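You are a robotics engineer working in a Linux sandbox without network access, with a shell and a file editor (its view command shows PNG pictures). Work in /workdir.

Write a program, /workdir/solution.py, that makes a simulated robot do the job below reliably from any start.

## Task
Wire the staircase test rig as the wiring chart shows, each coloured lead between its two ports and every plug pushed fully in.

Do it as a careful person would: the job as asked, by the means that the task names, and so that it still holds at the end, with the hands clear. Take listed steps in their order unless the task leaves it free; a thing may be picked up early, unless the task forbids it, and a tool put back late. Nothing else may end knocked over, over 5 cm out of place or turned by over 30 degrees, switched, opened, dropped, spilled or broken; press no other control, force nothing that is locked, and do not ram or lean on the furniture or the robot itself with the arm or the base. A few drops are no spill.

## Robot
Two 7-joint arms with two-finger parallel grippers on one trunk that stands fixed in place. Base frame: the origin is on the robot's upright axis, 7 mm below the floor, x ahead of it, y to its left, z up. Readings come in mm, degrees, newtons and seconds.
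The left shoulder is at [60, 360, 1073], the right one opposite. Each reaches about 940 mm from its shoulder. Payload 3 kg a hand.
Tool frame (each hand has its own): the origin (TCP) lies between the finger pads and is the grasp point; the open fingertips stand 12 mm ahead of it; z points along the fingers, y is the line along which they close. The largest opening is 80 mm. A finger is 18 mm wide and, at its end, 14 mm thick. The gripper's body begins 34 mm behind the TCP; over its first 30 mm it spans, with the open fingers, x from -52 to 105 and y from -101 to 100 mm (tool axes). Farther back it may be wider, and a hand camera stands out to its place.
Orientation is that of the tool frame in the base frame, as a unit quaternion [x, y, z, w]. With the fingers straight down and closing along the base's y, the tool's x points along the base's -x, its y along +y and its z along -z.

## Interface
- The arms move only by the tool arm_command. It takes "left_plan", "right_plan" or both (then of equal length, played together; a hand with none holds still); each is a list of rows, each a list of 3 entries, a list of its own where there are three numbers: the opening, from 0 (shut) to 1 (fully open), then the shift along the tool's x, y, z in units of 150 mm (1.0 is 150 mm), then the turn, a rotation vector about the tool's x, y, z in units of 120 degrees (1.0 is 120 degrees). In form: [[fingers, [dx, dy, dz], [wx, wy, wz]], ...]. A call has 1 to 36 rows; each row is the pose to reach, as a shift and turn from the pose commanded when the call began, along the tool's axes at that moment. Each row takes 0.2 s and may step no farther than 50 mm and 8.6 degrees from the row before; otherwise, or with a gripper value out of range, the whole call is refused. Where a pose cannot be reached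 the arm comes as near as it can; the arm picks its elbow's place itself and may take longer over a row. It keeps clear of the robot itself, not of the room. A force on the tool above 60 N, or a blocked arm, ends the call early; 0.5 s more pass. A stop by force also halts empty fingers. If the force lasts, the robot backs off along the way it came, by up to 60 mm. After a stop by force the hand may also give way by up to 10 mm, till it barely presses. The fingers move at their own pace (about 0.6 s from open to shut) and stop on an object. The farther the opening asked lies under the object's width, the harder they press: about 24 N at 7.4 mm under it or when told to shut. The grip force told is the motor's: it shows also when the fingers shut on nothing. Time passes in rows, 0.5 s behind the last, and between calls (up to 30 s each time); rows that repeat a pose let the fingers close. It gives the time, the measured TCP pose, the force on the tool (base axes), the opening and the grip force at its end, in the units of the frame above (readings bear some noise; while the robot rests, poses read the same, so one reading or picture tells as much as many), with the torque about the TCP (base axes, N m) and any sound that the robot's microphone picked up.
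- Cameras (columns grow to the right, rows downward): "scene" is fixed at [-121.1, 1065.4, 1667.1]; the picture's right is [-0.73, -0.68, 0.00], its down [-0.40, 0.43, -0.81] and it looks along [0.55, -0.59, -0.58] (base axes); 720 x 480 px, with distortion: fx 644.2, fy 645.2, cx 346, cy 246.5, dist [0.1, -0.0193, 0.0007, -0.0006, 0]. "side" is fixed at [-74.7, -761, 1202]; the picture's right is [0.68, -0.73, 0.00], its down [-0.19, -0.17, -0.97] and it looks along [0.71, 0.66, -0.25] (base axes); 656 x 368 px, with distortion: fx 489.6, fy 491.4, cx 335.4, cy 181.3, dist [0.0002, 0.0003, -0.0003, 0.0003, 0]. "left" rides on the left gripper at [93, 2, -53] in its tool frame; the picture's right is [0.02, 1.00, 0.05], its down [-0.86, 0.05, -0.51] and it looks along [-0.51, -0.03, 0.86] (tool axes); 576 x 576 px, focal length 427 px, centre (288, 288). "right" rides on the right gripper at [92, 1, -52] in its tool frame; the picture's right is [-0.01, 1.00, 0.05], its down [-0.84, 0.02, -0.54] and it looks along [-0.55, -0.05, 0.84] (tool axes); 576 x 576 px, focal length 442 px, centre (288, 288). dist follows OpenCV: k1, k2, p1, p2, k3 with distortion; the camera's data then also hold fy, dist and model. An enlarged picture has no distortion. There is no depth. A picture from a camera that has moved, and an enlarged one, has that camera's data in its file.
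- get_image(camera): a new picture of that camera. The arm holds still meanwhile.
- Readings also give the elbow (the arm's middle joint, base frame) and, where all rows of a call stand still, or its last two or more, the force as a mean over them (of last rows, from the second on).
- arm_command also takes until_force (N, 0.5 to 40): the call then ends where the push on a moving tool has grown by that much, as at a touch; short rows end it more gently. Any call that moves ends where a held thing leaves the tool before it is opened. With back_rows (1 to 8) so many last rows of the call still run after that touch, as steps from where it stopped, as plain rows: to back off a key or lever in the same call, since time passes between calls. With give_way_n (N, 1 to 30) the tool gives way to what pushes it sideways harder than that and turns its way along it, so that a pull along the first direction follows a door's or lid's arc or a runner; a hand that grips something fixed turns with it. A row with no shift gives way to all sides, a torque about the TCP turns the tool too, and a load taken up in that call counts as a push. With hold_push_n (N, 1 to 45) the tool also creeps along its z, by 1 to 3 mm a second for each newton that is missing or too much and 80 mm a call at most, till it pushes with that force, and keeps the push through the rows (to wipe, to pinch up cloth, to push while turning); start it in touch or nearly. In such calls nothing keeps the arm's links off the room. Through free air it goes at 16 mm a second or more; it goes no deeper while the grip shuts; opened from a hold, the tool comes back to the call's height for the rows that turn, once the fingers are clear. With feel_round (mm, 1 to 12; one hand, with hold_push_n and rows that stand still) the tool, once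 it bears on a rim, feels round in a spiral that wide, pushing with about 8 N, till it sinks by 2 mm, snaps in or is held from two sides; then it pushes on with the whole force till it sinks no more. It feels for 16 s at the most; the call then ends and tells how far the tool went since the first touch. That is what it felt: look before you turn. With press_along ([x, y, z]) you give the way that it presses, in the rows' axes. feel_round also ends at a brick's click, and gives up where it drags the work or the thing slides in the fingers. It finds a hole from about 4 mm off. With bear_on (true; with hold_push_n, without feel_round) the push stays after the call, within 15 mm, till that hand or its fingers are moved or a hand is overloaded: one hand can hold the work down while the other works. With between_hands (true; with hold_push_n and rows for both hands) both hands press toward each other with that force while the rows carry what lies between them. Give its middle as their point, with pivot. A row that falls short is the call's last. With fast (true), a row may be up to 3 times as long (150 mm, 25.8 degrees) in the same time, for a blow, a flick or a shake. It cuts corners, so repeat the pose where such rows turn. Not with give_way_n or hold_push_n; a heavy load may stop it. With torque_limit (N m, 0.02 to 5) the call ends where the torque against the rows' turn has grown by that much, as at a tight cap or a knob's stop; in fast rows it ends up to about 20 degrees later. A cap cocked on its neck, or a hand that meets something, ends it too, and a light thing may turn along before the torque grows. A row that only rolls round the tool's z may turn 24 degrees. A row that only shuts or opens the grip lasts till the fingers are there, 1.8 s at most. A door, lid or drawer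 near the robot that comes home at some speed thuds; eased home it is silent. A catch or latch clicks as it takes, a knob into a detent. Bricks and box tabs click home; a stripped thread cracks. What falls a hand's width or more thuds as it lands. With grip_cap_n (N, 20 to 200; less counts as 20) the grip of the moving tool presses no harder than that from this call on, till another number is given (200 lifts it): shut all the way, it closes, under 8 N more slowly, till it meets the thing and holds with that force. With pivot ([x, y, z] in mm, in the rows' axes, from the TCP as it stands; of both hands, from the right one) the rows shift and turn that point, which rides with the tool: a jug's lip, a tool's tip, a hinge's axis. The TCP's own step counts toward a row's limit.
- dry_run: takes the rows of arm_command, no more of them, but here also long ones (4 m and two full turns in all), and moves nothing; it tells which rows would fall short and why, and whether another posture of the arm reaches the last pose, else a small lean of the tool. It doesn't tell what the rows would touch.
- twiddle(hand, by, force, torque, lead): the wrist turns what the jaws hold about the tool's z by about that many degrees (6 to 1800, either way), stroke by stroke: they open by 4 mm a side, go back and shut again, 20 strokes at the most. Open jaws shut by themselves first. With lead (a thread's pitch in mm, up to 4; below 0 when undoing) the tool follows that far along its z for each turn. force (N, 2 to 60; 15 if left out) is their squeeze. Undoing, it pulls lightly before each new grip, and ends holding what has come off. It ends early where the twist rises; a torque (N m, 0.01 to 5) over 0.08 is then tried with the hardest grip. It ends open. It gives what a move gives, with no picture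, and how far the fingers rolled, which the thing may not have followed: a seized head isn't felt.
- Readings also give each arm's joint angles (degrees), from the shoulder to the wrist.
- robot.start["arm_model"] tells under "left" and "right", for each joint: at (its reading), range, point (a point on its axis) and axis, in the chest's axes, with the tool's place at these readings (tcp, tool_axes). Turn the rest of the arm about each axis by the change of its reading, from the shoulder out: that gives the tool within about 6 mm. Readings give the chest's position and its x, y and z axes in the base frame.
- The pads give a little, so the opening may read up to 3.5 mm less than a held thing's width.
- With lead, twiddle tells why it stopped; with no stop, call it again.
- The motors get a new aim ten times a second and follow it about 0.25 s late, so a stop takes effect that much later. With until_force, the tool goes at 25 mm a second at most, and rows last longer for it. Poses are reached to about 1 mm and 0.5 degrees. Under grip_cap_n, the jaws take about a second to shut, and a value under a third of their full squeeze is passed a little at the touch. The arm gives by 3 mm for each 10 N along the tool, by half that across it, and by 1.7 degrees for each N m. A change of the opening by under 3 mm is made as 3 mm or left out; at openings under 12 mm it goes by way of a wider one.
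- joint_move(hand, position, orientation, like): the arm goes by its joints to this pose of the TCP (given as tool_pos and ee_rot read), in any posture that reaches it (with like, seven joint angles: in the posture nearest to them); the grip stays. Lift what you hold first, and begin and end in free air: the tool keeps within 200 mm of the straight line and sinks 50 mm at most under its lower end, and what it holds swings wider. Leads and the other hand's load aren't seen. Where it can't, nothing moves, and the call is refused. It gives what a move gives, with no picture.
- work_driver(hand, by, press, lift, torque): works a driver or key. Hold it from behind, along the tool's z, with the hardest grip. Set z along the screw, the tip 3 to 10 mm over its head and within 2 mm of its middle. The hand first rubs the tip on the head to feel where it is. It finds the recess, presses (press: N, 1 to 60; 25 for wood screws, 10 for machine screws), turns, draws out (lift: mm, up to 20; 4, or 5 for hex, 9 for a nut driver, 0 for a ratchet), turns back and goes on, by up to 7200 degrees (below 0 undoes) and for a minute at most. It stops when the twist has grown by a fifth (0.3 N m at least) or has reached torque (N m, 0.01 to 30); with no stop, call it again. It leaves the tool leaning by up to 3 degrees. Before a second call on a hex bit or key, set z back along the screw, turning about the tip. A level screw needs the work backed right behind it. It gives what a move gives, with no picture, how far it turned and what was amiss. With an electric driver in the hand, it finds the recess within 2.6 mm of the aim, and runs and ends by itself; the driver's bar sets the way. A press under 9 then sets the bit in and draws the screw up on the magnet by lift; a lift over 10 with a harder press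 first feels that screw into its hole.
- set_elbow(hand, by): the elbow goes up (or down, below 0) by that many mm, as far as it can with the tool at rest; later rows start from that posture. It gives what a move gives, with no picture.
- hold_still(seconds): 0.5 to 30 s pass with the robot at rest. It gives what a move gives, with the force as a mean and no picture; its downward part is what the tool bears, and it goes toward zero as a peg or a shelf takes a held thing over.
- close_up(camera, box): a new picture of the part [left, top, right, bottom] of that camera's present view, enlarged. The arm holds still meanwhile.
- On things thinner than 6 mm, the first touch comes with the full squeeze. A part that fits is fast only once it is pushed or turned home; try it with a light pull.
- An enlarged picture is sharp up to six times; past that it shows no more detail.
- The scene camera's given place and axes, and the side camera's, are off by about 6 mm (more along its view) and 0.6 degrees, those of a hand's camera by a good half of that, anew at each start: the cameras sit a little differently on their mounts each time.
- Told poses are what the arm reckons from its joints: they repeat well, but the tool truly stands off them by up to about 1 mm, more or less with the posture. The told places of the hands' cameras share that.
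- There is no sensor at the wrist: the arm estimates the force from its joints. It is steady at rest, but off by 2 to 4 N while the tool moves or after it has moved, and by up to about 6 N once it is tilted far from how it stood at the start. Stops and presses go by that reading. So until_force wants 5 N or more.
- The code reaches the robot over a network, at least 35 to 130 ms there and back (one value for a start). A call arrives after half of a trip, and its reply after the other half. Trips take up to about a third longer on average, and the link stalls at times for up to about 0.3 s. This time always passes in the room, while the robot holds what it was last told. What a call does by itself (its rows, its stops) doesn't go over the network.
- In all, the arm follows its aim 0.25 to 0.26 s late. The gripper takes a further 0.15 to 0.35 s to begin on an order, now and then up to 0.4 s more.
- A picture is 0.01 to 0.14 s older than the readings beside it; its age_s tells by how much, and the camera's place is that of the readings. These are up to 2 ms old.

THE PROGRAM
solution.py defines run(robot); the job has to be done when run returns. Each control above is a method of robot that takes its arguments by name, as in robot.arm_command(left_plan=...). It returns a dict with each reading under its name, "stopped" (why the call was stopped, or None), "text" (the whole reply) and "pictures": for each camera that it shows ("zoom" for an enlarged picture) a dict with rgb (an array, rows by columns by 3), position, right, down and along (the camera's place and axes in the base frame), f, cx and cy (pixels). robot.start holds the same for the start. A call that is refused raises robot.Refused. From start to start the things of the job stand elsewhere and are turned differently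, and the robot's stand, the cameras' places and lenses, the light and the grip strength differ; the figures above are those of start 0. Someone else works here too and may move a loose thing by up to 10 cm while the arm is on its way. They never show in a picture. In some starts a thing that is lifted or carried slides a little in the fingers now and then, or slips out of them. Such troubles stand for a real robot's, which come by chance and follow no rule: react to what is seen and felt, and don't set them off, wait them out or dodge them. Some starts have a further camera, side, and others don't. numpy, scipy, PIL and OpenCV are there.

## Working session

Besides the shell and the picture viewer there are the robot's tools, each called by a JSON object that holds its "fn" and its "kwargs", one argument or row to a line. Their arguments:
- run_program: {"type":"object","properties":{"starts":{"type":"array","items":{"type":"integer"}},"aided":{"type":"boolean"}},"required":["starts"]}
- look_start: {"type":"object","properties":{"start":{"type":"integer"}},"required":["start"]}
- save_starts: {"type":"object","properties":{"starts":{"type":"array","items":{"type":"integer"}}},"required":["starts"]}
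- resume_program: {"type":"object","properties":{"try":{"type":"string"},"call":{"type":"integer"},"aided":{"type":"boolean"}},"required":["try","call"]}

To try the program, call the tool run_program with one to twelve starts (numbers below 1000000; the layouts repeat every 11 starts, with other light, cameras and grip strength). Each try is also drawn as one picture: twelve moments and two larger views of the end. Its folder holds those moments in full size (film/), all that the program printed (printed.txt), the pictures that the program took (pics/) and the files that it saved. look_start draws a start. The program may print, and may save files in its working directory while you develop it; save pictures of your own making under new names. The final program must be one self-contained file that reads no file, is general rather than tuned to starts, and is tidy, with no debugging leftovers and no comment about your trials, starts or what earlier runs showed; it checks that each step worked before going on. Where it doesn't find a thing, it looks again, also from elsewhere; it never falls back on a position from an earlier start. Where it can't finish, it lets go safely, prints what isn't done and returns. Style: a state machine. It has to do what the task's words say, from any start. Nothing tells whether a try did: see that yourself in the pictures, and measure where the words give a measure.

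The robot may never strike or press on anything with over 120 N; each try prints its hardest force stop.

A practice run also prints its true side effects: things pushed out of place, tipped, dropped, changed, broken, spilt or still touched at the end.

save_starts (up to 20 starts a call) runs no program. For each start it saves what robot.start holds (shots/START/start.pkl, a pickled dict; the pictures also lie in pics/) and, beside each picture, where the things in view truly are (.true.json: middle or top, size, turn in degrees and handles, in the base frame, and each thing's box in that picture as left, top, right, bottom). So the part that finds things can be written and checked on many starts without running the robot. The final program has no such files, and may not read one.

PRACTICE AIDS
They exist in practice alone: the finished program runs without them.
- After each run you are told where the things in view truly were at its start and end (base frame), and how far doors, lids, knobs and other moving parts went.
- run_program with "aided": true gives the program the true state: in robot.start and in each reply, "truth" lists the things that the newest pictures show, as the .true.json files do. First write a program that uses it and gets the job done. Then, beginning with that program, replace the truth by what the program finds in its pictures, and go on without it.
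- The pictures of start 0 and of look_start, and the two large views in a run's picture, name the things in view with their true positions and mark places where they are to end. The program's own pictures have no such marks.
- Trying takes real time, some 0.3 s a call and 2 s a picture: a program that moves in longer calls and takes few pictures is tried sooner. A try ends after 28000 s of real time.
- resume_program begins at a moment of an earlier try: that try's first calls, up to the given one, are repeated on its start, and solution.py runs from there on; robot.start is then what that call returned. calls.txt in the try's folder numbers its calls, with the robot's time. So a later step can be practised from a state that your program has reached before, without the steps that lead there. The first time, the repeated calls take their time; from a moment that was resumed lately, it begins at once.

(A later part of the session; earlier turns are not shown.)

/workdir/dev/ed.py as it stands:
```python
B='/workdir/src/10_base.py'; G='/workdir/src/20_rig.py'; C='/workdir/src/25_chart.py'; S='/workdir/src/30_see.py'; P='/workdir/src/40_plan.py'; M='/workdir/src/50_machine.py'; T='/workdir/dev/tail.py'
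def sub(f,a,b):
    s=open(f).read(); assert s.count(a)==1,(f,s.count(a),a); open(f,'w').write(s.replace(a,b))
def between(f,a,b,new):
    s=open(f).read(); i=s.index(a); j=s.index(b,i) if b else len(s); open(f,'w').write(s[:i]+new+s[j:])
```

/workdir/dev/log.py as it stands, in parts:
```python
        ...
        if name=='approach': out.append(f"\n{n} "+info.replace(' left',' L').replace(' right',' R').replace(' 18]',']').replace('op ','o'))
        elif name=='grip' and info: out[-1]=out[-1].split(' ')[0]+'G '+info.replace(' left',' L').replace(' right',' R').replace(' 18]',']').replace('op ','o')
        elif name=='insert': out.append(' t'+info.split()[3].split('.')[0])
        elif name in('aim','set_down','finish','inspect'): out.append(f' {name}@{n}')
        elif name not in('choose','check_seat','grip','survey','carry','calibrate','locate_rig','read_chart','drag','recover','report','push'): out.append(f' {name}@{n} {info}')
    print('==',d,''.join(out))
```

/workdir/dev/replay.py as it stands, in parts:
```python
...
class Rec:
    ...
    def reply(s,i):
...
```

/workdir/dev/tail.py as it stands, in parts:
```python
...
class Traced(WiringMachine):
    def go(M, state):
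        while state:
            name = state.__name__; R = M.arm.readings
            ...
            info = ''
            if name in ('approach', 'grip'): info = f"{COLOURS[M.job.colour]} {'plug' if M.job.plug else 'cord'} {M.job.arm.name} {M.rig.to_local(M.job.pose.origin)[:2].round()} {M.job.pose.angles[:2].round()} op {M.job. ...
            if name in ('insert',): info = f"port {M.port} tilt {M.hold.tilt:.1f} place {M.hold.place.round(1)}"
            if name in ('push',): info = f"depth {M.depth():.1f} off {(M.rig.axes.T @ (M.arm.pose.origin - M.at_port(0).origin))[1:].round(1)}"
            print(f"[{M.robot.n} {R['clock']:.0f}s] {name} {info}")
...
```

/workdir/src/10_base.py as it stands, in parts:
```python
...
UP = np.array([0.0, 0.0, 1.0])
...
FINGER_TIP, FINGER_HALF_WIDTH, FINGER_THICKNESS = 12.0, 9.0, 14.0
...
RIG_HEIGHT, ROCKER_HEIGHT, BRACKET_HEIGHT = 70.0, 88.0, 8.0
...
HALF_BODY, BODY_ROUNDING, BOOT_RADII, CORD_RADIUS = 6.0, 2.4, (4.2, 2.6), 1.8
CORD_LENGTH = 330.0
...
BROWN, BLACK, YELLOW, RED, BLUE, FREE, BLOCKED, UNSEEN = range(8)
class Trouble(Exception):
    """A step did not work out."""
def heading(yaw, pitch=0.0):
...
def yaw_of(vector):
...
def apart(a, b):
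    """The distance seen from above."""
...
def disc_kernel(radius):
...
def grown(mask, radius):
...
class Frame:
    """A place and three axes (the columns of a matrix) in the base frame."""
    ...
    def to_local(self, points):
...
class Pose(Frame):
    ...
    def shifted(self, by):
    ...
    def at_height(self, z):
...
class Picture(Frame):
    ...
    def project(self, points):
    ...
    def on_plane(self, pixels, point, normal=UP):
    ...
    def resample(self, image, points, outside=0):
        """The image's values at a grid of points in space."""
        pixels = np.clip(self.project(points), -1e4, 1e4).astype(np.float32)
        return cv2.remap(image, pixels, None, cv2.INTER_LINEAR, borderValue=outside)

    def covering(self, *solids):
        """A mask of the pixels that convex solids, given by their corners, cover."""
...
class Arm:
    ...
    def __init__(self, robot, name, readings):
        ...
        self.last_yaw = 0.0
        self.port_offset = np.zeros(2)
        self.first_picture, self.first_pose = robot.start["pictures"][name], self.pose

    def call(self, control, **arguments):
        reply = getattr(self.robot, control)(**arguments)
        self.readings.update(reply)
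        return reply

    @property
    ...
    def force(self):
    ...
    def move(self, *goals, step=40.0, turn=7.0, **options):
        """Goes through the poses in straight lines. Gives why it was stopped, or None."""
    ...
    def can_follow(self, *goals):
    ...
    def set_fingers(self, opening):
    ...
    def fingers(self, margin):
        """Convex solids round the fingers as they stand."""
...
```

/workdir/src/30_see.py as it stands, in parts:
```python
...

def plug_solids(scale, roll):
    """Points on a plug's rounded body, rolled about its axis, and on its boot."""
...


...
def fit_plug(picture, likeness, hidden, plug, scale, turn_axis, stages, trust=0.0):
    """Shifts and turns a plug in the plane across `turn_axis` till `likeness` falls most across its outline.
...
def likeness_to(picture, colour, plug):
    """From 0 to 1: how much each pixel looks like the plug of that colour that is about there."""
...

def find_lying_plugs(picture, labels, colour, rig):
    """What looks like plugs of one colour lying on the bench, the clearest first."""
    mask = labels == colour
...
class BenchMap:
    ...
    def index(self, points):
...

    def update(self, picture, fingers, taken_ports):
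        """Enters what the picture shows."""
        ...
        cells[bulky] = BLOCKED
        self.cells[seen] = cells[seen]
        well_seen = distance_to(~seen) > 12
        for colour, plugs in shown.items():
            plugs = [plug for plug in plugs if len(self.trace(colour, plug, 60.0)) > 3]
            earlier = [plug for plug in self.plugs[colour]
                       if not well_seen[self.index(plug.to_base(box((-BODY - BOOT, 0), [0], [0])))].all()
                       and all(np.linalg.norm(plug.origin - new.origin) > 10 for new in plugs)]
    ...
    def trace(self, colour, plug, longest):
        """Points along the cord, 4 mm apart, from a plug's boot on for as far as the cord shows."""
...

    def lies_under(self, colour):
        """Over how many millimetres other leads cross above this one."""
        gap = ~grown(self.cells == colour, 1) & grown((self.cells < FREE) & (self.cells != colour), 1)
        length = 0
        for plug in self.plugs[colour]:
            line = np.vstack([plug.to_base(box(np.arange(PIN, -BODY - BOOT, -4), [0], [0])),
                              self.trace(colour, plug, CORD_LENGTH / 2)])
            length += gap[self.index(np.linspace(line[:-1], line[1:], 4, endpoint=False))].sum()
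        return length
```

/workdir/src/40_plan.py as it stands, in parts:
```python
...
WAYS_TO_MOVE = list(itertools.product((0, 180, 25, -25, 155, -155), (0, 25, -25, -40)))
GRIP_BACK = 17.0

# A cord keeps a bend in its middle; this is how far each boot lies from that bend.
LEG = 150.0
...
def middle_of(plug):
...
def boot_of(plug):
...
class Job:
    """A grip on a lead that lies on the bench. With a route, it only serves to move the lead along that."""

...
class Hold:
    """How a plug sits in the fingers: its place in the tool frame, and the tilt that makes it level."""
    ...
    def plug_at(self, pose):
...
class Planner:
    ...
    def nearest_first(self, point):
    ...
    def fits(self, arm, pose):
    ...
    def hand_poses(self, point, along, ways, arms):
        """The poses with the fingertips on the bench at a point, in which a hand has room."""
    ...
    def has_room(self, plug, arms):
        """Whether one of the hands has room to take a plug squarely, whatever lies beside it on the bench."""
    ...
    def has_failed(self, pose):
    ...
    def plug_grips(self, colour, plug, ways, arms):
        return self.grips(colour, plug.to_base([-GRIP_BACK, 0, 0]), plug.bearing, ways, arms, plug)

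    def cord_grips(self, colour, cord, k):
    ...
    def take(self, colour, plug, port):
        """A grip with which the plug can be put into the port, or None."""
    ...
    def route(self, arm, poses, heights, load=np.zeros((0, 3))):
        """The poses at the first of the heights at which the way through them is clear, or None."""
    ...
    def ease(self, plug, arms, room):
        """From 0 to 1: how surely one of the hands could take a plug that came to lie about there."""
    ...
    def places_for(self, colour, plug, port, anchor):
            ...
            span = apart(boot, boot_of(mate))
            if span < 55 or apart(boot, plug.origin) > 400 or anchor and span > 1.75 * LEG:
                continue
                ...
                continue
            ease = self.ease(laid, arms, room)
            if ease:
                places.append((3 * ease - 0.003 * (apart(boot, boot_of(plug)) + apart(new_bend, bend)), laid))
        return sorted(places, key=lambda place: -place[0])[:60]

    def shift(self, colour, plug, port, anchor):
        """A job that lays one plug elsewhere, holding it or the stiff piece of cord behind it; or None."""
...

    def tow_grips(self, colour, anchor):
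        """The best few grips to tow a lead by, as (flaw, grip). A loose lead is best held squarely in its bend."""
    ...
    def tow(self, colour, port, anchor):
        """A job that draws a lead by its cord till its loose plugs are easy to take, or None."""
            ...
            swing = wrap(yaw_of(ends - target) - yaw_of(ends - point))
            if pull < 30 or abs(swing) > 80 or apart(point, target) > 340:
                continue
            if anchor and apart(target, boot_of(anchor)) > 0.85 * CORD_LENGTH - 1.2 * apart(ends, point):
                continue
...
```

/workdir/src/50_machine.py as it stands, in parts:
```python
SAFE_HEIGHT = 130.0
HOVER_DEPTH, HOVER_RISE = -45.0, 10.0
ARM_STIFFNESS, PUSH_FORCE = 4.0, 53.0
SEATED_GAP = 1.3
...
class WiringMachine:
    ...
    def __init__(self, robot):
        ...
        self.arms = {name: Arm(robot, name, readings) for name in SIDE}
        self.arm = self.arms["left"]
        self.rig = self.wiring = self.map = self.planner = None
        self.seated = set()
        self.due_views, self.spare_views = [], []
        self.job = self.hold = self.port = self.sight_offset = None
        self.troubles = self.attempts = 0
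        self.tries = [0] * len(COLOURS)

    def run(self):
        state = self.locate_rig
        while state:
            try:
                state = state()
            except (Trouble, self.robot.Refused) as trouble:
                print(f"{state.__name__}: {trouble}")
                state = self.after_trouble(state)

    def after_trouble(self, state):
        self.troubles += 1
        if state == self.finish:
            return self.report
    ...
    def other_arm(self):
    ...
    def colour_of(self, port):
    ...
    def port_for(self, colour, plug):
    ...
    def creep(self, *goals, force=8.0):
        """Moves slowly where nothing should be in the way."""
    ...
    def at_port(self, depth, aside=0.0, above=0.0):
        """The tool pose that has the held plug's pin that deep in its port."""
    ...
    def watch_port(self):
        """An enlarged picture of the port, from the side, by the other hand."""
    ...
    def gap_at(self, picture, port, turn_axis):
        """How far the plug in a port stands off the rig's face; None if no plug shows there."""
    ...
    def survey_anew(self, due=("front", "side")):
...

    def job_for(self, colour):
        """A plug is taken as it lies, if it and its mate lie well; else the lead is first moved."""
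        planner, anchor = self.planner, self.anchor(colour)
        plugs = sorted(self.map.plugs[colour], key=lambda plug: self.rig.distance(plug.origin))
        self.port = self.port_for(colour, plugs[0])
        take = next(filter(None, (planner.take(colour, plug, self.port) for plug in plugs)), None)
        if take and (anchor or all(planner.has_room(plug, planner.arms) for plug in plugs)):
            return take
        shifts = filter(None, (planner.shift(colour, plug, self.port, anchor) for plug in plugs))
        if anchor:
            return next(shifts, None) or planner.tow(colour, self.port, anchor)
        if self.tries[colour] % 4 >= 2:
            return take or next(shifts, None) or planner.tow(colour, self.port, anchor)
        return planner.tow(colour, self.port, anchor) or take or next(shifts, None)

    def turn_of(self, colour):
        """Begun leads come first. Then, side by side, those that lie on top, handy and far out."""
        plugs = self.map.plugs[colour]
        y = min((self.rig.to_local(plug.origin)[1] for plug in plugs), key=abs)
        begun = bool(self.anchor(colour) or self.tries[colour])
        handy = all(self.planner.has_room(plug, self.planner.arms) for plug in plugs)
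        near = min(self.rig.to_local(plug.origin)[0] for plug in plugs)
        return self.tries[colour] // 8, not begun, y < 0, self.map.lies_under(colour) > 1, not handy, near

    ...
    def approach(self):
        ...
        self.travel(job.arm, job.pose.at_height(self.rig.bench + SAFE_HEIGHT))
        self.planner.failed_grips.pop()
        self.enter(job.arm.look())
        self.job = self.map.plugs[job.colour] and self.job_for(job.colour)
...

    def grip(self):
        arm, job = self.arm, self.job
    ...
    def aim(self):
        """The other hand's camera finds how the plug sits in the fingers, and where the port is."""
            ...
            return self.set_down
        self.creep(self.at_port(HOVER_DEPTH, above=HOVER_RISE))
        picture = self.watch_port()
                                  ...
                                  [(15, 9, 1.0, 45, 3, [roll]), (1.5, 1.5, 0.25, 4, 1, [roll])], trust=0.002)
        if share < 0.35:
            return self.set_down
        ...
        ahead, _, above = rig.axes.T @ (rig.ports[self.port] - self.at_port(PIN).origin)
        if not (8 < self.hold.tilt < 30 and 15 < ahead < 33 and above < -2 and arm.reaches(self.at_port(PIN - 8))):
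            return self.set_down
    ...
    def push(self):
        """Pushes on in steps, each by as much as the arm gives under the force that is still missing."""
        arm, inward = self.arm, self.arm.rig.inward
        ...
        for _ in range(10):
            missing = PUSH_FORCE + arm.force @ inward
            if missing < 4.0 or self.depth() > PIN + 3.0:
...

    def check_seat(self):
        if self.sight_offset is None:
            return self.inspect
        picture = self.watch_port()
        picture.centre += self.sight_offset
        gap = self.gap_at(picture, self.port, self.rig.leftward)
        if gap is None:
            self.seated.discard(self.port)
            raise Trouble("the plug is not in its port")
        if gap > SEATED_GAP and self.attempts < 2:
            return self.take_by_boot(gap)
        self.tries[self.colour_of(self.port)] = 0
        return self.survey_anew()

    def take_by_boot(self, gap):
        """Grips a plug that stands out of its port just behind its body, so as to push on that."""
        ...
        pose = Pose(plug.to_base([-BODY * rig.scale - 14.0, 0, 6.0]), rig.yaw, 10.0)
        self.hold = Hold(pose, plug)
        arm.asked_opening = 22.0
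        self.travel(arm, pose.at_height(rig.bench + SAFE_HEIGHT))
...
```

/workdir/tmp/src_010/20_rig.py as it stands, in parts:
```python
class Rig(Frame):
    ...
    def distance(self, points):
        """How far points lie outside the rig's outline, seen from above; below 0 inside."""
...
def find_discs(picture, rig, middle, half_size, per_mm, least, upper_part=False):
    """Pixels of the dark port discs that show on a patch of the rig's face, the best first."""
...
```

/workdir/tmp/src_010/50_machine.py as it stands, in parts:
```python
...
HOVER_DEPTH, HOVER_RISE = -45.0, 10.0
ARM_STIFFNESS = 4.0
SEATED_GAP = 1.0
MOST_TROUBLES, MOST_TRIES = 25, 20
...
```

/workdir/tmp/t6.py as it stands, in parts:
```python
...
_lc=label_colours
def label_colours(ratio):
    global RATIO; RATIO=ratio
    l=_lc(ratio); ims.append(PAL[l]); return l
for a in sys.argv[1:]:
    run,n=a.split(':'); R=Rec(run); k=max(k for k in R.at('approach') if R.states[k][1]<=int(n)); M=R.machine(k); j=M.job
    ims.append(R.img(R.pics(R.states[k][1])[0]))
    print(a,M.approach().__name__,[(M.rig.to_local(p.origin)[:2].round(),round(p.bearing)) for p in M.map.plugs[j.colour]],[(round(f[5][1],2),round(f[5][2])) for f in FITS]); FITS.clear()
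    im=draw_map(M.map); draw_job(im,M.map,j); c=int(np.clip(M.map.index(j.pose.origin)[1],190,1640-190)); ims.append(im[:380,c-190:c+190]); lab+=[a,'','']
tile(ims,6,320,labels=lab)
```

```bash
cd /workdir && python3 - <<'E'
exec(open('/workdir/dev/ed.py').read())
between(S,'def label_colours','def plug_solids','''def label_colours(ratio):
    """For each pixel the lead colour that it shows, or FREE."""
    r, g, b = np.moveaxis(ratio, -1, 0)
    hue = np.clip((g - b) / np.maximum(r - b, 0.05), -0.1, 1.5)
    reddish = (hue <= 0.62) & ((r - g) / r > 0.17) & ((r - b) / r > 0.17) & (g < 0.9)
    vivid = reddish & ((r - g) / r + 0.5 * (r - 1 - hue) > 0.38)
    vivid_around, reddish_around = (cv2.GaussianBlur(mask.astype(np.float32), (0, 0), 4) for mask in (vivid, reddish))
    on_red_lead = vivid_around > 0.25 * reddish_around
    labels = np.full(r.shape, FREE, np.uint8)
    labels[((b - r) / b > 0.62) | (((b - r) / b > 0.42) & (b > 0.95))] = BLUE
    labels[(hue > 0.62) & ((r - b) / r > 0.42) & (r > 0.6)] = YELLOW
    labels[vivid & on_red_lead] = RED
    labels[~grown(labels != FREE, 2) & reddish & ~on_red_lead] = BROWN
    labels[~grown(labels != FREE, 2) & (np.maximum(r, g) < np.where(b > 1.15 * r, 0.64, 0.56))] = BLACK
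    return labels


''')
sub(S,'''        self.cells[seen] = cells[seen]
''','''        self.cells[seen] = cells[seen]
        self.block_beyond_edge()
''')
sub(S,'''    def update(self''','''    def block_beyond_edge(self):
        """The bench's front edge runs along the rig; it is where the rows of cells cease to be mostly free."""
        front = self.cells[self.x[:, 0] < -140]
        beyond = np.flatnonzero((front == FREE).sum(axis=1) < 0.4 * (front != UNSEEN).sum(axis=1))
        self.cells[:beyond.max(initial=-1) + 1] = BLOCKED

    def update(self''')
sub(S,'''            plugs = [plug for plug in plugs if len(self.trace(colour, plug, 60.0)) > 3]
''','''            plugs = [plug for plug in plugs if len(self.trace(colour, plug, 60.0)) > 3
                     or any(apart(plug.origin, known.origin) < 15 for known in self.plugs[colour])]
''')
sub(S,'''def find_lying_plugs''','''def moving_likeness(colour, first, plug_then, picture, plug):
    """The likeness to a held plug, without what stayed behind when it was moved since the first picture."""
    pixels = np.moveaxis(np.indices(picture.rgb.shape[:2])[::-1], 0, -1)
    places_then = picture.on_plane(pixels, plug.origin, plug.axes[:, 1]) + plug_then.origin - plug.origin
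    before = first.resample(likeness_to(first, colour, plug_then).astype(np.float32), places_then)
    return np.minimum(likeness_to(picture, colour, plug), cv2.dilate(before, disc_kernel(2)))


def find_lying_plugs''')
sub(B,'''        self.readings.update(reply)
''','''        self.readings.update(reply)
        self.heard_snap |= "snap" in str(reply.get("heard"))
''')
sub(B,'''        self.port_offset = np.zeros(2)
''','''        self.port_offset = np.zeros(2)
        self.heard_snap = False
''')
# planner
sub(P,'''    """A grip on a lead that lies on the bench. With a route, it only serves to move the lead along that."""''','''    """A grip on a lead that lies on the bench, or with no width a touch from above.

    With a route, it only serves to move the lead along that.
    """''')
sub(P,'''apart(boot, plug.origin) > 400''','''apart(boot, plug.origin) > 480''')
sub(P,'''            ease = self.ease(laid, arms, room)
            if ease:
                places.append((3 * ease - 0.003 * (apart(boot, boot_of(plug)) + apart(new_bend, bend)), laid))''','''            ease = self.ease(laid, arms, room)
            if ease:
                before_ports = abs(y) < self.rig.half_length + 20
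                places.append((3 * ease - 2 * before_ports - (apart(boot, boot_of(plug)) + apart(new_bend, bend)) / 330, laid))''')
sub(P,'''    def tow_grips(self''','''    def nudge(self, colour, plug):
        """A job that slides a plug aside under the shut fingers, away from what lies against it; or None."""
        for side in (1, -1):
            away = side * plug.axes[:, 1]
            lane = middle_of(plug) + np.outer([-NUDGE / 2, 20, NUDGE, NUDGE + 15], away)
            crowded, *ahead = self.map.room[self.map.index(lane)]
            if crowded > 9 or min(ahead) < 9 or not self.has_room(Frame(plug.origin + NUDGE * away, plug.axes), self.arms):
                continue
            point = middle_of(plug) + (FINGER_THICKNESS - 4.5) * away
            for arm, pose in self.hand_poses(point, plug.bearing, [(0, 0), (180, 0)], self.nearest_first(point)):
                job = Job(colour, arm, pose.shifted(2 * HALF_BODY * UP), 0.0, plug)
                job.opening, job.route = 0.0, [job.pose.shifted(NUDGE * away)]
                if self.fits(arm, job.route[0]) and not self.has_failed(job.pose):
                    return job
        return None

    def tow_grips(self''')
sub(P,'''GRIP_BACK = 17.0
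''','''GRIP_BACK = 17.0
NUDGE = 36.0
''')
sub(P,'''            if pull < 30 or abs(swing) > 80 or apart(point, target) > 340:
                continue
''','''            bend = target - (LEG - apart(ends, point)) * heading(yaw_of(ends - target))
            if pull < 30 or abs(swing) > 80 or apart(point, target) > 340 or not anchor and rig.to_local(bend)[0] < -240:
                continue
''')
# machine
between(M,'    def job_for(self','    def turn_of','''    def job_for(self, colour):
        """A plug is taken as it lies, if it and its mate lie well; else the lead is first moved."""
        planner, anchor = self.planner, self.anchor(colour)
        plugs = sorted(self.map.plugs[colour], key=lambda plug: self.rig.distance(plug.origin))
        self.port = port = self.port_for(colour, plugs[0])
        takes = (planner.take(colour, plug, port) for plug in plugs)
        shifts = (planner.shift(colour, plug, port, anchor) for plug in plugs)
        nudges = (planner.nudge(colour, plug) for plug in plugs[::-1])
        tows = (planner.tow(colour, port, anchor) for _ in plugs[:1])
        if anchor:
            remedies = takes, shifts, tows, nudges
        elif self.is_handy(colour) or self.tries[colour] % 5 >= 3:
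            remedies = takes, nudges, shifts, tows
        else:
            remedies = tows, takes, shifts, nudges
        return next(filter(None, itertools.chain(*remedies)), None)

    def is_handy(self, colour):
        return all(self.planner.has_room(plug, self.planner.arms) for plug in self.map.plugs[colour])

''')
sub(M,'''        handy = all(self.planner.has_room(plug, self.planner.arms) for plug in plugs)
''','')
sub(M,"not handy, near","not self.is_handy(colour), near")
between(S,'    def lies_under(self',None,'''    def lies_under(self, colour):
        """Over how many millimetres other leads cross above the middle part of this one's cord."""
        gap = ~grown(self.cells == colour, 1) & grown((self.cells < FREE) & (self.cells != colour), 1)
        lines = [self.trace(colour, plug, CORD_LENGTH / 2)[12:] for plug in self.plugs[colour]]
        return sum(gap[self.index(np.linspace(line[:-1], line[1:], 4, endpoint=False))].sum() for line in lines)


''')
between(M,'    def grip(self','        self.planner.failed_grips.pop()\n        if job.route','''    def touch_down(self):
        arm, job = self.arm, self.job
        self.planner.failed_grips.append(job.pose)
        above = job.pose.at_height(self.rig.bench + ROCKER_HEIGHT)
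        if not arm.can_follow(above, job.pose):
            raise Trouble("the grip is out of reach")
        arm.asked_opening = job.opening
        arm.move(above.at_height(arm.pose.origin[2]), above, step=10.0)
        self.creep(job.pose.shifted(6.0 * UP))
        arm.move(job.pose.shifted(-3.0 * UP), step=1.5, until_force=6.0)
        if arm.pose.origin[2] > job.pose.origin[2] + (5.0 if job.plug else 3.0):
            raise Trouble("a finger came down on something")
        return self.grip if job.width else self.nudge

    def nudge(self):
        pressing = self.arm.pose.shifted(-1.2 * UP)
        self.creep(pressing, pressing.shifted(self.job.route[-1].origin - self.job.pose.origin), force=25.0)
        self.rise()
        return self.survey_anew(("side",))

    def grip(self):
        arm, job = self.arm, self.job
        arm.move(arm.pose.shifted(0.5 * UP))
        if not -2.4 < arm.set_fingers(0.0) / self.rig.scale - job.width < 4.5:
            raise Trouble(f"the fingers closed to {arm.opening} mm")
''')
sub(M,'''            return self.grip
        return self.survey_anew(())''','''            return self.touch_down
        return self.survey_anew(())''')
between(M,'        self.creep(self.at_port(HOVER_DEPTH, above=HOVER_RISE))','        if share < 0.35','''        views = []
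        for rise in HOVER_RISES:
            self.creep(self.at_port(HOVER_DEPTH, above=rise))
            picture, expected = self.watch_port(), self.hold.plug_at(arm.pose)
            views += [picture, expected]
        watched = self.other_arm.rig
        discs = find_discs(picture, watched, watched.ports[self.port], (22, 16), 4.0, 0.6, upper_part=True)
        disc = discs[0] if len(discs) else picture.project(watched.ports[self.port])
        self.sight_offset = disc - picture.project(rig.ports[self.port])
        picture.centre += self.sight_offset
        views[0].centre += self.sight_offset
        roll = 45 * (arm.opening > 2.2 * HALF_BODY * rig.scale)
        near_finger = picture.covering(*arm.fingers(1.0)[arm.side > 0::2])
        plug, share, _ = fit_plug(picture, moving_likeness(self.colour_of(self.port), *views), near_finger,
                                  expected, rig.scale, rig.leftward,
                                  [(15, 9, 1.0, 45, 3, [roll]), (1.5, 1.5, 0.25, 4, 1, [roll])], trust=0.002)
''')
sub(M,"HOVER_DEPTH, HOVER_RISE = -45.0, 10.0","HOVER_DEPTH, HOVER_RISES = -45.0, (25.0, 10.0)")
sub(M,"ARM_STIFFNESS, PUSH_FORCE = 4.0, 53.0","ARM_STIFFNESS = 4.0\nFIRM_PUSH, HARDEST_PUSH = 38.0, 53.0")
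sub(M,"8 < self.hold.tilt < 30","8 < self.hold.tilt < 31")
sub(M,'''        arm = self.arm
        for offset in''','''        arm = self.arm
        arm.heard_snap = False
        for offset in''')
sub(M,'''        """Pushes on in steps, each by as much as the arm gives under the force that is still missing."""''','''        """Pushes firmly, and harder while no snap is heard. Each step is what the arm gives under the missing force."""''')
sub(M,"missing = PUSH_FORCE + arm.force @ inward","missing = (FIRM_PUSH if arm.heard_snap else HARDEST_PUSH) + arm.force @ inward")
between(M,'    def check_seat(self','    def take_by_boot','''    def check_seat(self):
        """A plug that was not heard to snap home is looked at from the side, and pushed again."""
        if not self.arm.heard_snap and self.sight_offset is not None:
            picture = self.watch_port()
            picture.centre += self.sight_offset
            gap = self.gap_at(picture, self.port, self.rig.leftward)
            if gap is None:
                self.seated.discard(self.port)
                raise Trouble("the plug is not in its port")
            if self.attempts < (3 if gap > SEATED_GAP else 1):
                return self.take_by_boot(gap)
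        self.tries[self.colour_of(self.port)] = 0
        return self.survey_anew()

''')
sub(M,'''        self.hold = Hold(pose, plug)
''','''        self.hold, arm.heard_snap = Hold(pose, plug), False
''')
sub(T,"('approach', 'grip')","('approach', 'touch_down')")
sub(T,"{'plug' if M.job.plug else 'cord'}","{'cord' if not M.job.plug else 'plug' if M.job.width else 'NUDGE'}")
sub(T,'''            if name in ('push',)''','''            if name == 'check_seat' and not M.arm.heard_snap: print('NO SNAP')
            if name in ('push',)''')
sub('/workdir/dev/log.py',"elif name=='grip' and info","elif name in('grip','touch_down') and info")
sub('/workdir/dev/log.py',"out.append(' t'+","out.append(' P'+info.split()[1]+'t'+")
sub('/workdir/dev/log.py',"'report','push')","'report','push','nudge')")
sub('/workdir/dev/log.py',"print('==',d,''.join(out))","print('==',d,re.sub(r' aim@\\d+ P',' P',''.join(out)).replace(' plug L',' pL').replace(' plug R',' pR').replace(' cord ',' c').replace(' o26','').replace('\\n','; '))")
E
python3 tmp/t6.py 011_start19:424 011_start19:368 011_start15:546 011_start15:732 011_start12:45 011_start13:291 011_start11:313 011_start16:45 2>&1 | sed 's/np.float32//g; s/array//g'; python3 - <<'E'
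import cv2; im=cv2.imread('/workdir/tmp/m.png'); cv2.imwrite('/workdir/tmp/m.png',cv2.resize(im,None,fx=.75,fy=.75,interpolation=cv2.INTER_AREA))
E
```

```text
Traceback (most recent call last):
  File "/workdir/tmp/t6.py", line 10, in <module>
    print(a,M.approach().__name__,[(M.rig.to_local(p.origin)[:2].round(),round(p.bearing)) for p in M.map.plugs[j.colour]],[(round(f[5][1],2),round(f[5][2])) for f in FITS]); FITS.clear()
            ~~~~~~~~~~^^
  File "<string>", line 1287, in approach
  File "<string>", line 1102, in travel
  File "<string>", line 237, in move
  File "<string>", line 188, in call
AttributeError: 'Arm' object has no attribute 'heard_snap'
```

View /workdir/tmp/m.png

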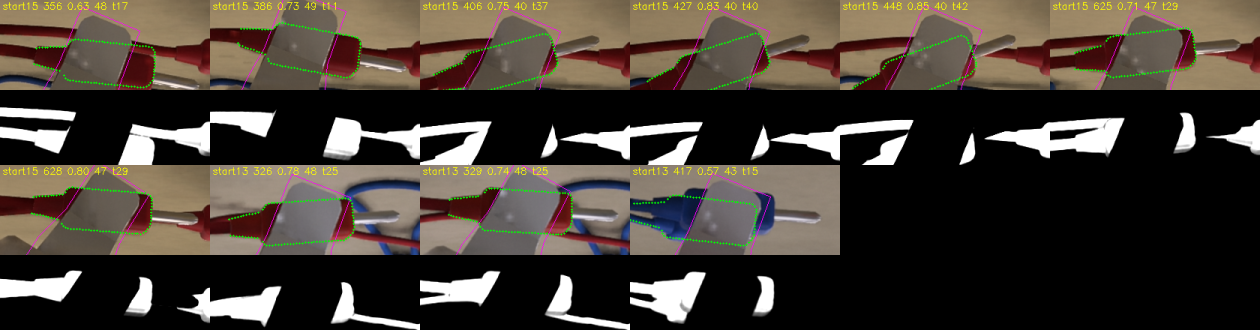

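```bash
cd /workdir && ls && wc -l src/* && cat src/10_base.py && cat dev/tail.py && cat dev/build.sh
```

```text
dev
pics
runs
shots
solution.py
src
start0
tmp
  290 src/10_base.py
  113 src/20_rig.py
   41 src/25_chart.py
  292 src/30_see.py
  292 src/40_plan.py
  456 src/50_machine.py
 1484 total
import itertools

import cv2
import numpy as np
from scipy import ndimage, optimize
from scipy.spatial.transform import Rotation

SIDE = {"left": 1, "right": -1}
OTHER = {"left": "right", "right": "left"}
UP = np.array([0.0, 0.0, 1.0])

# The robot (mm, degrees).
SHOULDER = np.array([60.0, 360.0, 1073.0])
FULL_OPENING = 80.0
FINGER_TIP, FINGER_HALF_WIDTH, FINGER_THICKNESS = 12.0, 9.0, 14.0
WRIST_BACK, WRIST_ASIDE, WRIST_REACH = 207.0, 88.0, 695.0
TWIST_MIDDLE, TWIST_REACH = -45.0, 150.0

# The rig at scale 1. Its frame: origin amid the ports, x into the face, y to the left, z up.
PORT_Y = np.array([191.0, 153.0, 115.0, 63.7, 25.7, -25.7, -63.7, -101.7, -153.0, -191.0])
PORT_HEIGHT = 29.0
DISC_RADIUS = 7.3
RING_RADII = (2.3, 2.9)
RIG_DEPTH, RIG_HALF_LENGTH = 88.0, 223.0
RIG_HEIGHT, ROCKER_HEIGHT, BRACKET_HEIGHT = 70.0, 88.0, 8.0
BENCH_GUESS = 740.0

# How far the chart's stand reaches in front of its row of dots, and beyond the row's ends.
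CHART_FRONT, CHART_SIDE = 115.0, 55.0

# A lead at scale 1. A plug's frame: origin where the pin leaves the body, x along the pin.
PIN, BODY, BOOT = 15.0, 29.4, 10.5
HALF_BODY, BODY_ROUNDING, BOOT_RADII, CORD_RADIUS = 6.0, 2.4, (4.2, 2.6), 1.8
CORD_LENGTH = 330.0

# What a pixel or a cell of the bench map shows: a lead's colour (its index) or one of the rest.
COLOURS = ("brown", "black", "yellow", "red", "blue")
BROWN, BLACK, YELLOW, RED, BLUE, FREE, BLOCKED, UNSEEN = range(8)


class Trouble(Exception):
    """A step did not work out."""


def heading(yaw, pitch=0.0):
    yaw, pitch = np.radians([yaw, pitch])
    return np.array([np.cos(yaw) * np.cos(pitch), np.sin(yaw) * np.cos(pitch), np.sin(pitch)])


def yaw_of(vector):
    return float(np.degrees(np.arctan2(vector[1], vector[0])))


def wrap(angle):
    return (angle + 180.0) % 360.0 - 180.0


def apart(a, b):
    """The distance seen from above."""
    return float(np.hypot(a[0] - b[0], a[1] - b[1]))


def box(*ranges):
    """The corners of a box, or the points of a grid."""
    return np.array(list(itertools.product(*ranges)), float)


def disc_kernel(radius):
    size = 2 * int(round(radius)) + 1
    return cv2.getStructuringElement(cv2.MORPH_ELLIPSE, (size, size))


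def grown(mask, radius):
    return cv2.dilate(mask.astype(np.uint8), disc_kernel(radius)) > 0


def distance_to(mask):
    return cv2.distanceTransform((~mask).astype(np.uint8), cv2.DIST_L2, 5)


class Frame:
    """A place and three axes (the columns of a matrix) in the base frame."""

    def __init__(self, origin, axes):
        self.origin = np.array(origin, float)
        self.axes = np.array(axes, float)

    @staticmethod
    def pointing(origin, yaw, pitch=0.0):
        return Frame(origin, Rotation.from_euler("ZY", [yaw, -pitch], degrees=True).as_matrix())

    @property
    def bearing(self):
        return yaw_of(self.axes[:, 0])

    def to_base(self, local):
        return self.origin + np.asarray(local, float) @ self.axes.T

    def to_local(self, points):
        return (np.asarray(points, float) - self.origin) @ self.axes


class Pose(Frame):
    """A tool pose: fingers down, camera behind, facing `yaw`, the fingertips swung ahead by `tilt`."""

    def __init__(self, origin, yaw, tilt=0.0, roll=0.0):
        turn = Rotation.from_euler("ZXY", [yaw, roll, 180.0 - tilt], degrees=True)
        super().__init__(origin, turn.as_matrix())
        self.yaw, self.tilt, self.roll = yaw, tilt, roll

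    @property
    def angles(self):
        return np.array([self.yaw, self.tilt, self.roll])

    def shifted(self, by):
        return Pose(self.origin + by, *self.angles)

    def at_height(self, z):
        return self.shifted((z - self.origin[2]) * UP)

    def towards(self, goal, step, turn=8.0):
        """Evenly spaced poses up to the goal."""
        shift, swing = goal.origin - self.origin, goal.angles - self.angles
        count = int(np.ceil(max(np.linalg.norm(shift) / step, np.linalg.norm(swing) / turn)))
        return [Pose(self.origin + shift * k / count, *(self.angles + swing * k / count))
                for k in range(1, count + 1)]


class Picture(Frame):
    """A hand camera's picture; `mount` corrects the told place (mm) and axes (degrees)."""

    def __init__(self, data, mount):
        told = np.column_stack([data["right"], data["down"], data["along"]])
        super().__init__(data["position"] + told @ mount[:3],
                         told @ Rotation.from_rotvec(mount[3:], degrees=True).as_matrix())
        self.data, self.rgb, self.f = data, data["rgb"], data["f"]
        self.centre = np.array([data["cx"], data["cy"]]) - 0.5

    def project(self, points):
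        local = self.to_local(points)
        return self.centre + self.f * local[..., :2] / np.maximum(local[..., 2:], 1.0)

    def rays(self, pixels):
        return (np.asarray(pixels, float) - self.centre) / self.f @ self.axes[:, :2].T + self.axes[:, 2]

    def on_plane(self, pixels, point, normal=UP):
        rays = self.rays(pixels)
        return self.origin + rays * ((point - self.origin) @ normal / (rays @ normal))[..., None]

    def resample(self, image, points, outside=0):
        """The image's values at a grid of points in space."""
        pixels = np.clip(self.project(points), -1e4, 1e4).astype(np.float32)
        return cv2.remap(image, pixels, None, cv2.INTER_LINEAR, borderValue=outside)

    def covering(self, *solids):
        """A mask of the pixels that convex solids, given by their corners, cover."""
        mask = np.zeros(self.rgb.shape[:2], np.uint8)
        for corners in solids:
            ahead = self.to_local(corners)[:, 2] > 10
            if not ahead.all():
                corners = np.concatenate([np.linspace(a, b, 30) for a, b in itertools.combinations(corners, 2)])
                corners = corners[self.to_local(corners)[:, 2] > 10]
            if len(corners):
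                cv2.fillConvexPoly(mask, cv2.convexHull(self.project(corners).round().astype(np.int32)), 1)
        return mask > 0

    def grey(self):
        return self.rgb.astype(np.float32).mean(axis=2)


class Arm:
    """One arm with its gripper and camera, and the rig's place as this arm finds it."""

    def __init__(self, robot, name, readings):
        self.robot, self.name, self.readings = robot, name, readings
        self.side = SIDE[name]
        self.shoulder = SHOULDER * [1, self.side, 1]
        self.rig, self.mount = None, np.zeros(6)
        self.asked_opening = FULL_OPENING
        self.last_yaw = 0.0
        self.port_offset = np.zeros(2)
        self.heard_snap = False
        self.first_picture, self.first_pose = robot.start["pictures"][name], self.pose

    def call(self, control, **arguments):
        reply = getattr(self.robot, control)(**arguments)
        self.readings.update(reply)
        self.heard_snap |= "snap" in str(reply.get("heard"))
        return reply

    @property
    def opening(self):
        return self.readings[self.name + "_opening"]

    @property
    def force(self):
        return np.array(self.readings[self.name + "_wrist_force"])

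    @property
    def pose(self):
        yaw, roll, pitch = Rotation.from_quat(self.readings[self.name + "_ee_rot"]).as_euler("ZXY", degrees=True)
        yaw = self.last_yaw + wrap(yaw - self.last_yaw)
        return Pose(self.readings[self.name + "_tool_pos"], yaw, wrap(180.0 - pitch), roll)

    def unwound(self, origin, yaw):
        """The same yaw, counted from the middle of the last joint's range."""
        middle = yaw_of(origin - self.shoulder) + self.side * TWIST_MIDDLE
        return middle + wrap(yaw - middle)

    def reaches(self, pose):
        x, y, z = pose.to_local(self.shoulder)
        twist = self.side * (pose.yaw - yaw_of(pose.origin - self.shoulder))
        return (np.hypot(np.hypot(x, y) - WRIST_ASIDE, z + WRIST_BACK) < WRIST_REACH
                and abs(twist - TWIST_MIDDLE) < TWIST_REACH)

    def is_at(self, pose):
        turn = Rotation.from_matrix(self.pose.axes.T @ pose.axes).magnitude()
        return np.linalg.norm(self.pose.origin - pose.origin) < 5 and np.degrees(turn) < 3

    def rows(self, poses):
        here = self.pose
        return [[self.asked_opening / FULL_OPENING, (here.to_local(pose.origin) / 150.0).tolist(),
                 (Rotation.from_matrix(here.axes.T @ pose.axes).as_rotvec(degrees=True) / 120.0).tolist()]
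                for pose in poses]

    def path(self, goals, step, turn):
        poses = [self.pose]
        for goal in goals:
            poses += poses[-1].towards(goal, step, turn)
        return poses[1:] or poses

    def move(self, *goals, step=40.0, turn=7.0, **options):
        """Goes through the poses in straight lines. Gives why it was stopped, or None."""
        poses = self.path(goals, step, turn)
        for first in range(0, len(poses), 36):
            part = poses[first:first + 36]
            reply = self.call("arm_command", **{self.name + "_plan": self.rows(part)}, **options)
            here = self.pose
            self.last_yaw = min(part, key=lambda pose: abs(wrap(pose.yaw - here.yaw))).yaw
            if reply["stopped"]:
                return reply["stopped"]
        return None

    def can_follow(self, *goals):
        reply = self.robot.dry_run(**{self.name + "_plan": self.rows(self.path(goals, 150.0, 30.0)[:36])})
        return "fall short" not in reply["text"]

    def set_fingers(self, opening):
        self.asked_opening = opening
        self.move(self.pose)
        return self.opening

    def view_from(self, pose):
        """The camera's geometry with the tool at that pose."""
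        data = dict(self.first_picture)
        data["position"] = pose.to_base(self.first_pose.to_local(data["position"]))
        for axis in ("right", "down", "along"):
            data[axis] = pose.axes @ self.first_pose.axes.T @ data[axis]
        return Picture(data, self.mount)

    def viewpoint(self, eye, target, below=0.0):
        """The pose whose camera, at `eye`, has the target `below` degrees under the picture's middle."""
        upright = self.view_from(Pose(np.zeros(3), 0.0))
        lean = np.degrees(np.arctan2(upright.axes[0, 2], -upright.axes[2, 2]))
        sight = np.asarray(target, float) - eye
        pose = Pose(eye, yaw_of(sight), np.degrees(np.arctan2(np.hypot(*sight[:2]), -sight[2])) - lean - below)
        return pose.shifted(eye - self.view_from(pose).origin)

    def look(self):
        return Picture(self.call("get_image", camera=self.name)["pictures"][self.name], self.mount)

    def look_closer(self, point, radius):
        """An enlarged picture of what lies within `radius` of a point."""
        view = self.view_from(self.pose)
        size = view.rgb.shape[0]
        half = int(np.clip(view.f * radius / view.to_local(point)[2], size / 12, size / 2))
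        col, row = np.clip(view.project(point), half, size - half).astype(int).tolist()
        reply = self.call("close_up", camera=self.name, box=[col - half, row - half, col + half, row + half])
        return Picture(reply["pictures"]["zoom"], self.mount)

    def fingers(self, margin):
        """Convex solids round the fingers as they stand."""
        inner, wide = self.opening / 2 - margin, FINGER_HALF_WIDTH + margin
        outer = self.opening / 2 + FINGER_THICKNESS + margin
        tip = box((-wide, wide), (inner, outer), (-10, FINGER_TIP + margin))
        root = np.vstack([box((-wide, wide), (inner, outer), [-5]),
                          box((-wide - 2, wide + 2), (inner, outer + 13), (-20, -45))])
        return [self.pose.to_base(solid * [1, side, 1]) for solid in (tip, root) for side in (1, -1)]




import pickle, io, zlib, time, traceback, base64

def snap_dump(M):
    class P(pickle.Pickler):
        def persistent_id(s, o):
            if isinstance(o, type) and globals().get(o.__name__) is o and o.__module__ == Frame.__module__: return ('cls', o.__name__)
            if o is M.robot: return ('robot',)
            if isinstance(o, np.ndarray) and o.size > 200000 and not (M.map is not None and o is M.map.cells): return ('big', o.shape)
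    f = io.BytesIO(); P(f).dump(M.__dict__); return zlib.compress(f.getvalue())

def snap_load(blob, robot):
    class U(pickle.Unpickler):
        def persistent_load(s, p):
            return globals()[p[1]] if p[0] == 'cls' else robot if p[0] == 'robot' else np.zeros(p[1], np.uint8)
    M = Traced.__new__(Traced); M.__dict__.update(U(io.BytesIO(zlib.decompress(blob))).load())
    if M.map is not None:
        old = dict(M.map.__dict__); M.map.__init__(old['rig'], old.get('chart_row') or [M.rig.spot(330, 170), M.rig.spot(300, -130)]); M.map.cells, M.map.plugs = old['cells'], old['plugs']; M.map.tops = M.map.heights(M.seated); M.map.room = M.map.room_for(None)
    for a in M.arms.values(): a.__dict__.setdefault('port_offset', np.zeros(2))
    return M

class Recorder:
    def __init__(s, robot):
        s.robot, s.start, s.Refused, s.n = robot, robot.start, robot.Refused, 0
        s.f = open('record.pkl', 'wb')
    def put(s, *item):
        pickle.dump(item, s.f); s.f.flush()
    def __getattr__(s, name):
        def call(**kw):
            s.n += 1
            try: rep = getattr(s.robot, name)(**kw)
            except s.Refused as e:
                s.put('call', name, kw, str(e)); raise
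            r = dict(rep); r['pictures'] = {k: dict(v, rgb=cv2.imencode('.png', v['rgb'])[1]) for k, v in (rep.get('pictures') or {}).items()}
            s.put('call', name, kw, r)
            return rep
        return call

class Traced(WiringMachine):
    def go(M, state):
        while state:
            name = state.__name__; R = M.arm.readings
            if hasattr(M.robot, 'put'): M.robot.put('state', name, M.robot.n, snap_dump(M))
            info = ''
            if name in ('approach', 'touch_down'): info = f"{COLOURS[M.job.colour]} {'cord' if not M.job.plug else 'plug' if M.job.width else 'NUDGE'} {M.job.arm.name} {M.rig.to_local(M.job.pose.origin)[:2].round()} {M.job.pose.angles[:2].round()} op {M.job.opening:.0f}" + (f" -> {M.rig.to_local(M.job.route[-1].origin)[:2].round()} {M.job.route[-1].yaw:.0f}" if M.job.route else '')
            if name in ('insert',): info = f"port {M.port} tilt {M.hold.tilt:.1f} place {M.hold.place.round(1)}"
            if name == 'check_seat' and not M.arm.heard_snap: print('NO SNAP')
            if name in ('push',): info = f"depth {M.depth():.1f} off {(M.rig.axes.T @ (M.arm.pose.origin - M.at_port(0).origin))[1:].round(1)}"
            print(f"[{M.robot.n} {R['clock']:.0f}s] {name} {info}")
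            try: state = state()
            except (Trouble, M.robot.Refused) as trouble:
                print(f"  TROUBLE {name}: {trouble} | {R.get('stopped')}")
                state = M.after_trouble(state)
            if M.troubles > DEV_TROUBLES or R['clock'] > DEV_CLOCK: print('DEV STOP'); break
    def gap_at(M, *a):
        gap = WiringMachine.gap_at(M, *a); print('   gap', a[1], gap if gap is None else round(gap, 2)); return gap

DEV_TROUBLES, DEV_CLOCK, RESUME = 8, 2500, None
#OPTIONS

def run(robot):
    robot = Recorder(robot); t = time.time()
    try:
        if RESUME:
            M = snap_load(base64.b64decode(RESUME[2]), robot); robot.n = RESUME[1]; M.arm.readings.update({k: v for k, v in robot.start.items() if k != 'pictures'}); M.go(getattr(M, RESUME[0]))
        else:
            M = Traced(robot); M.go(M.locate_rig)
    except Exception:
        traceback.print_exc(file=__import__('sys').stdout)
    print('real', round(time.time() - t)); print(' ' * 3000)
#!/bin/bash
# usage: build.sh [final] | build.sh "python options"
cd /workdir
if [ "$1" = final ]; then cat src/*.py > solution.py; else (cat src/*.py; sed "s/^#OPTIONS/$1/" dev/tail.py) > solution.py; fi
python3 -m pyflakes solution.py 2>/dev/null; python3 -c "import ast;ast.parse(open('solution.py').read())"; wc -l solution.py
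```

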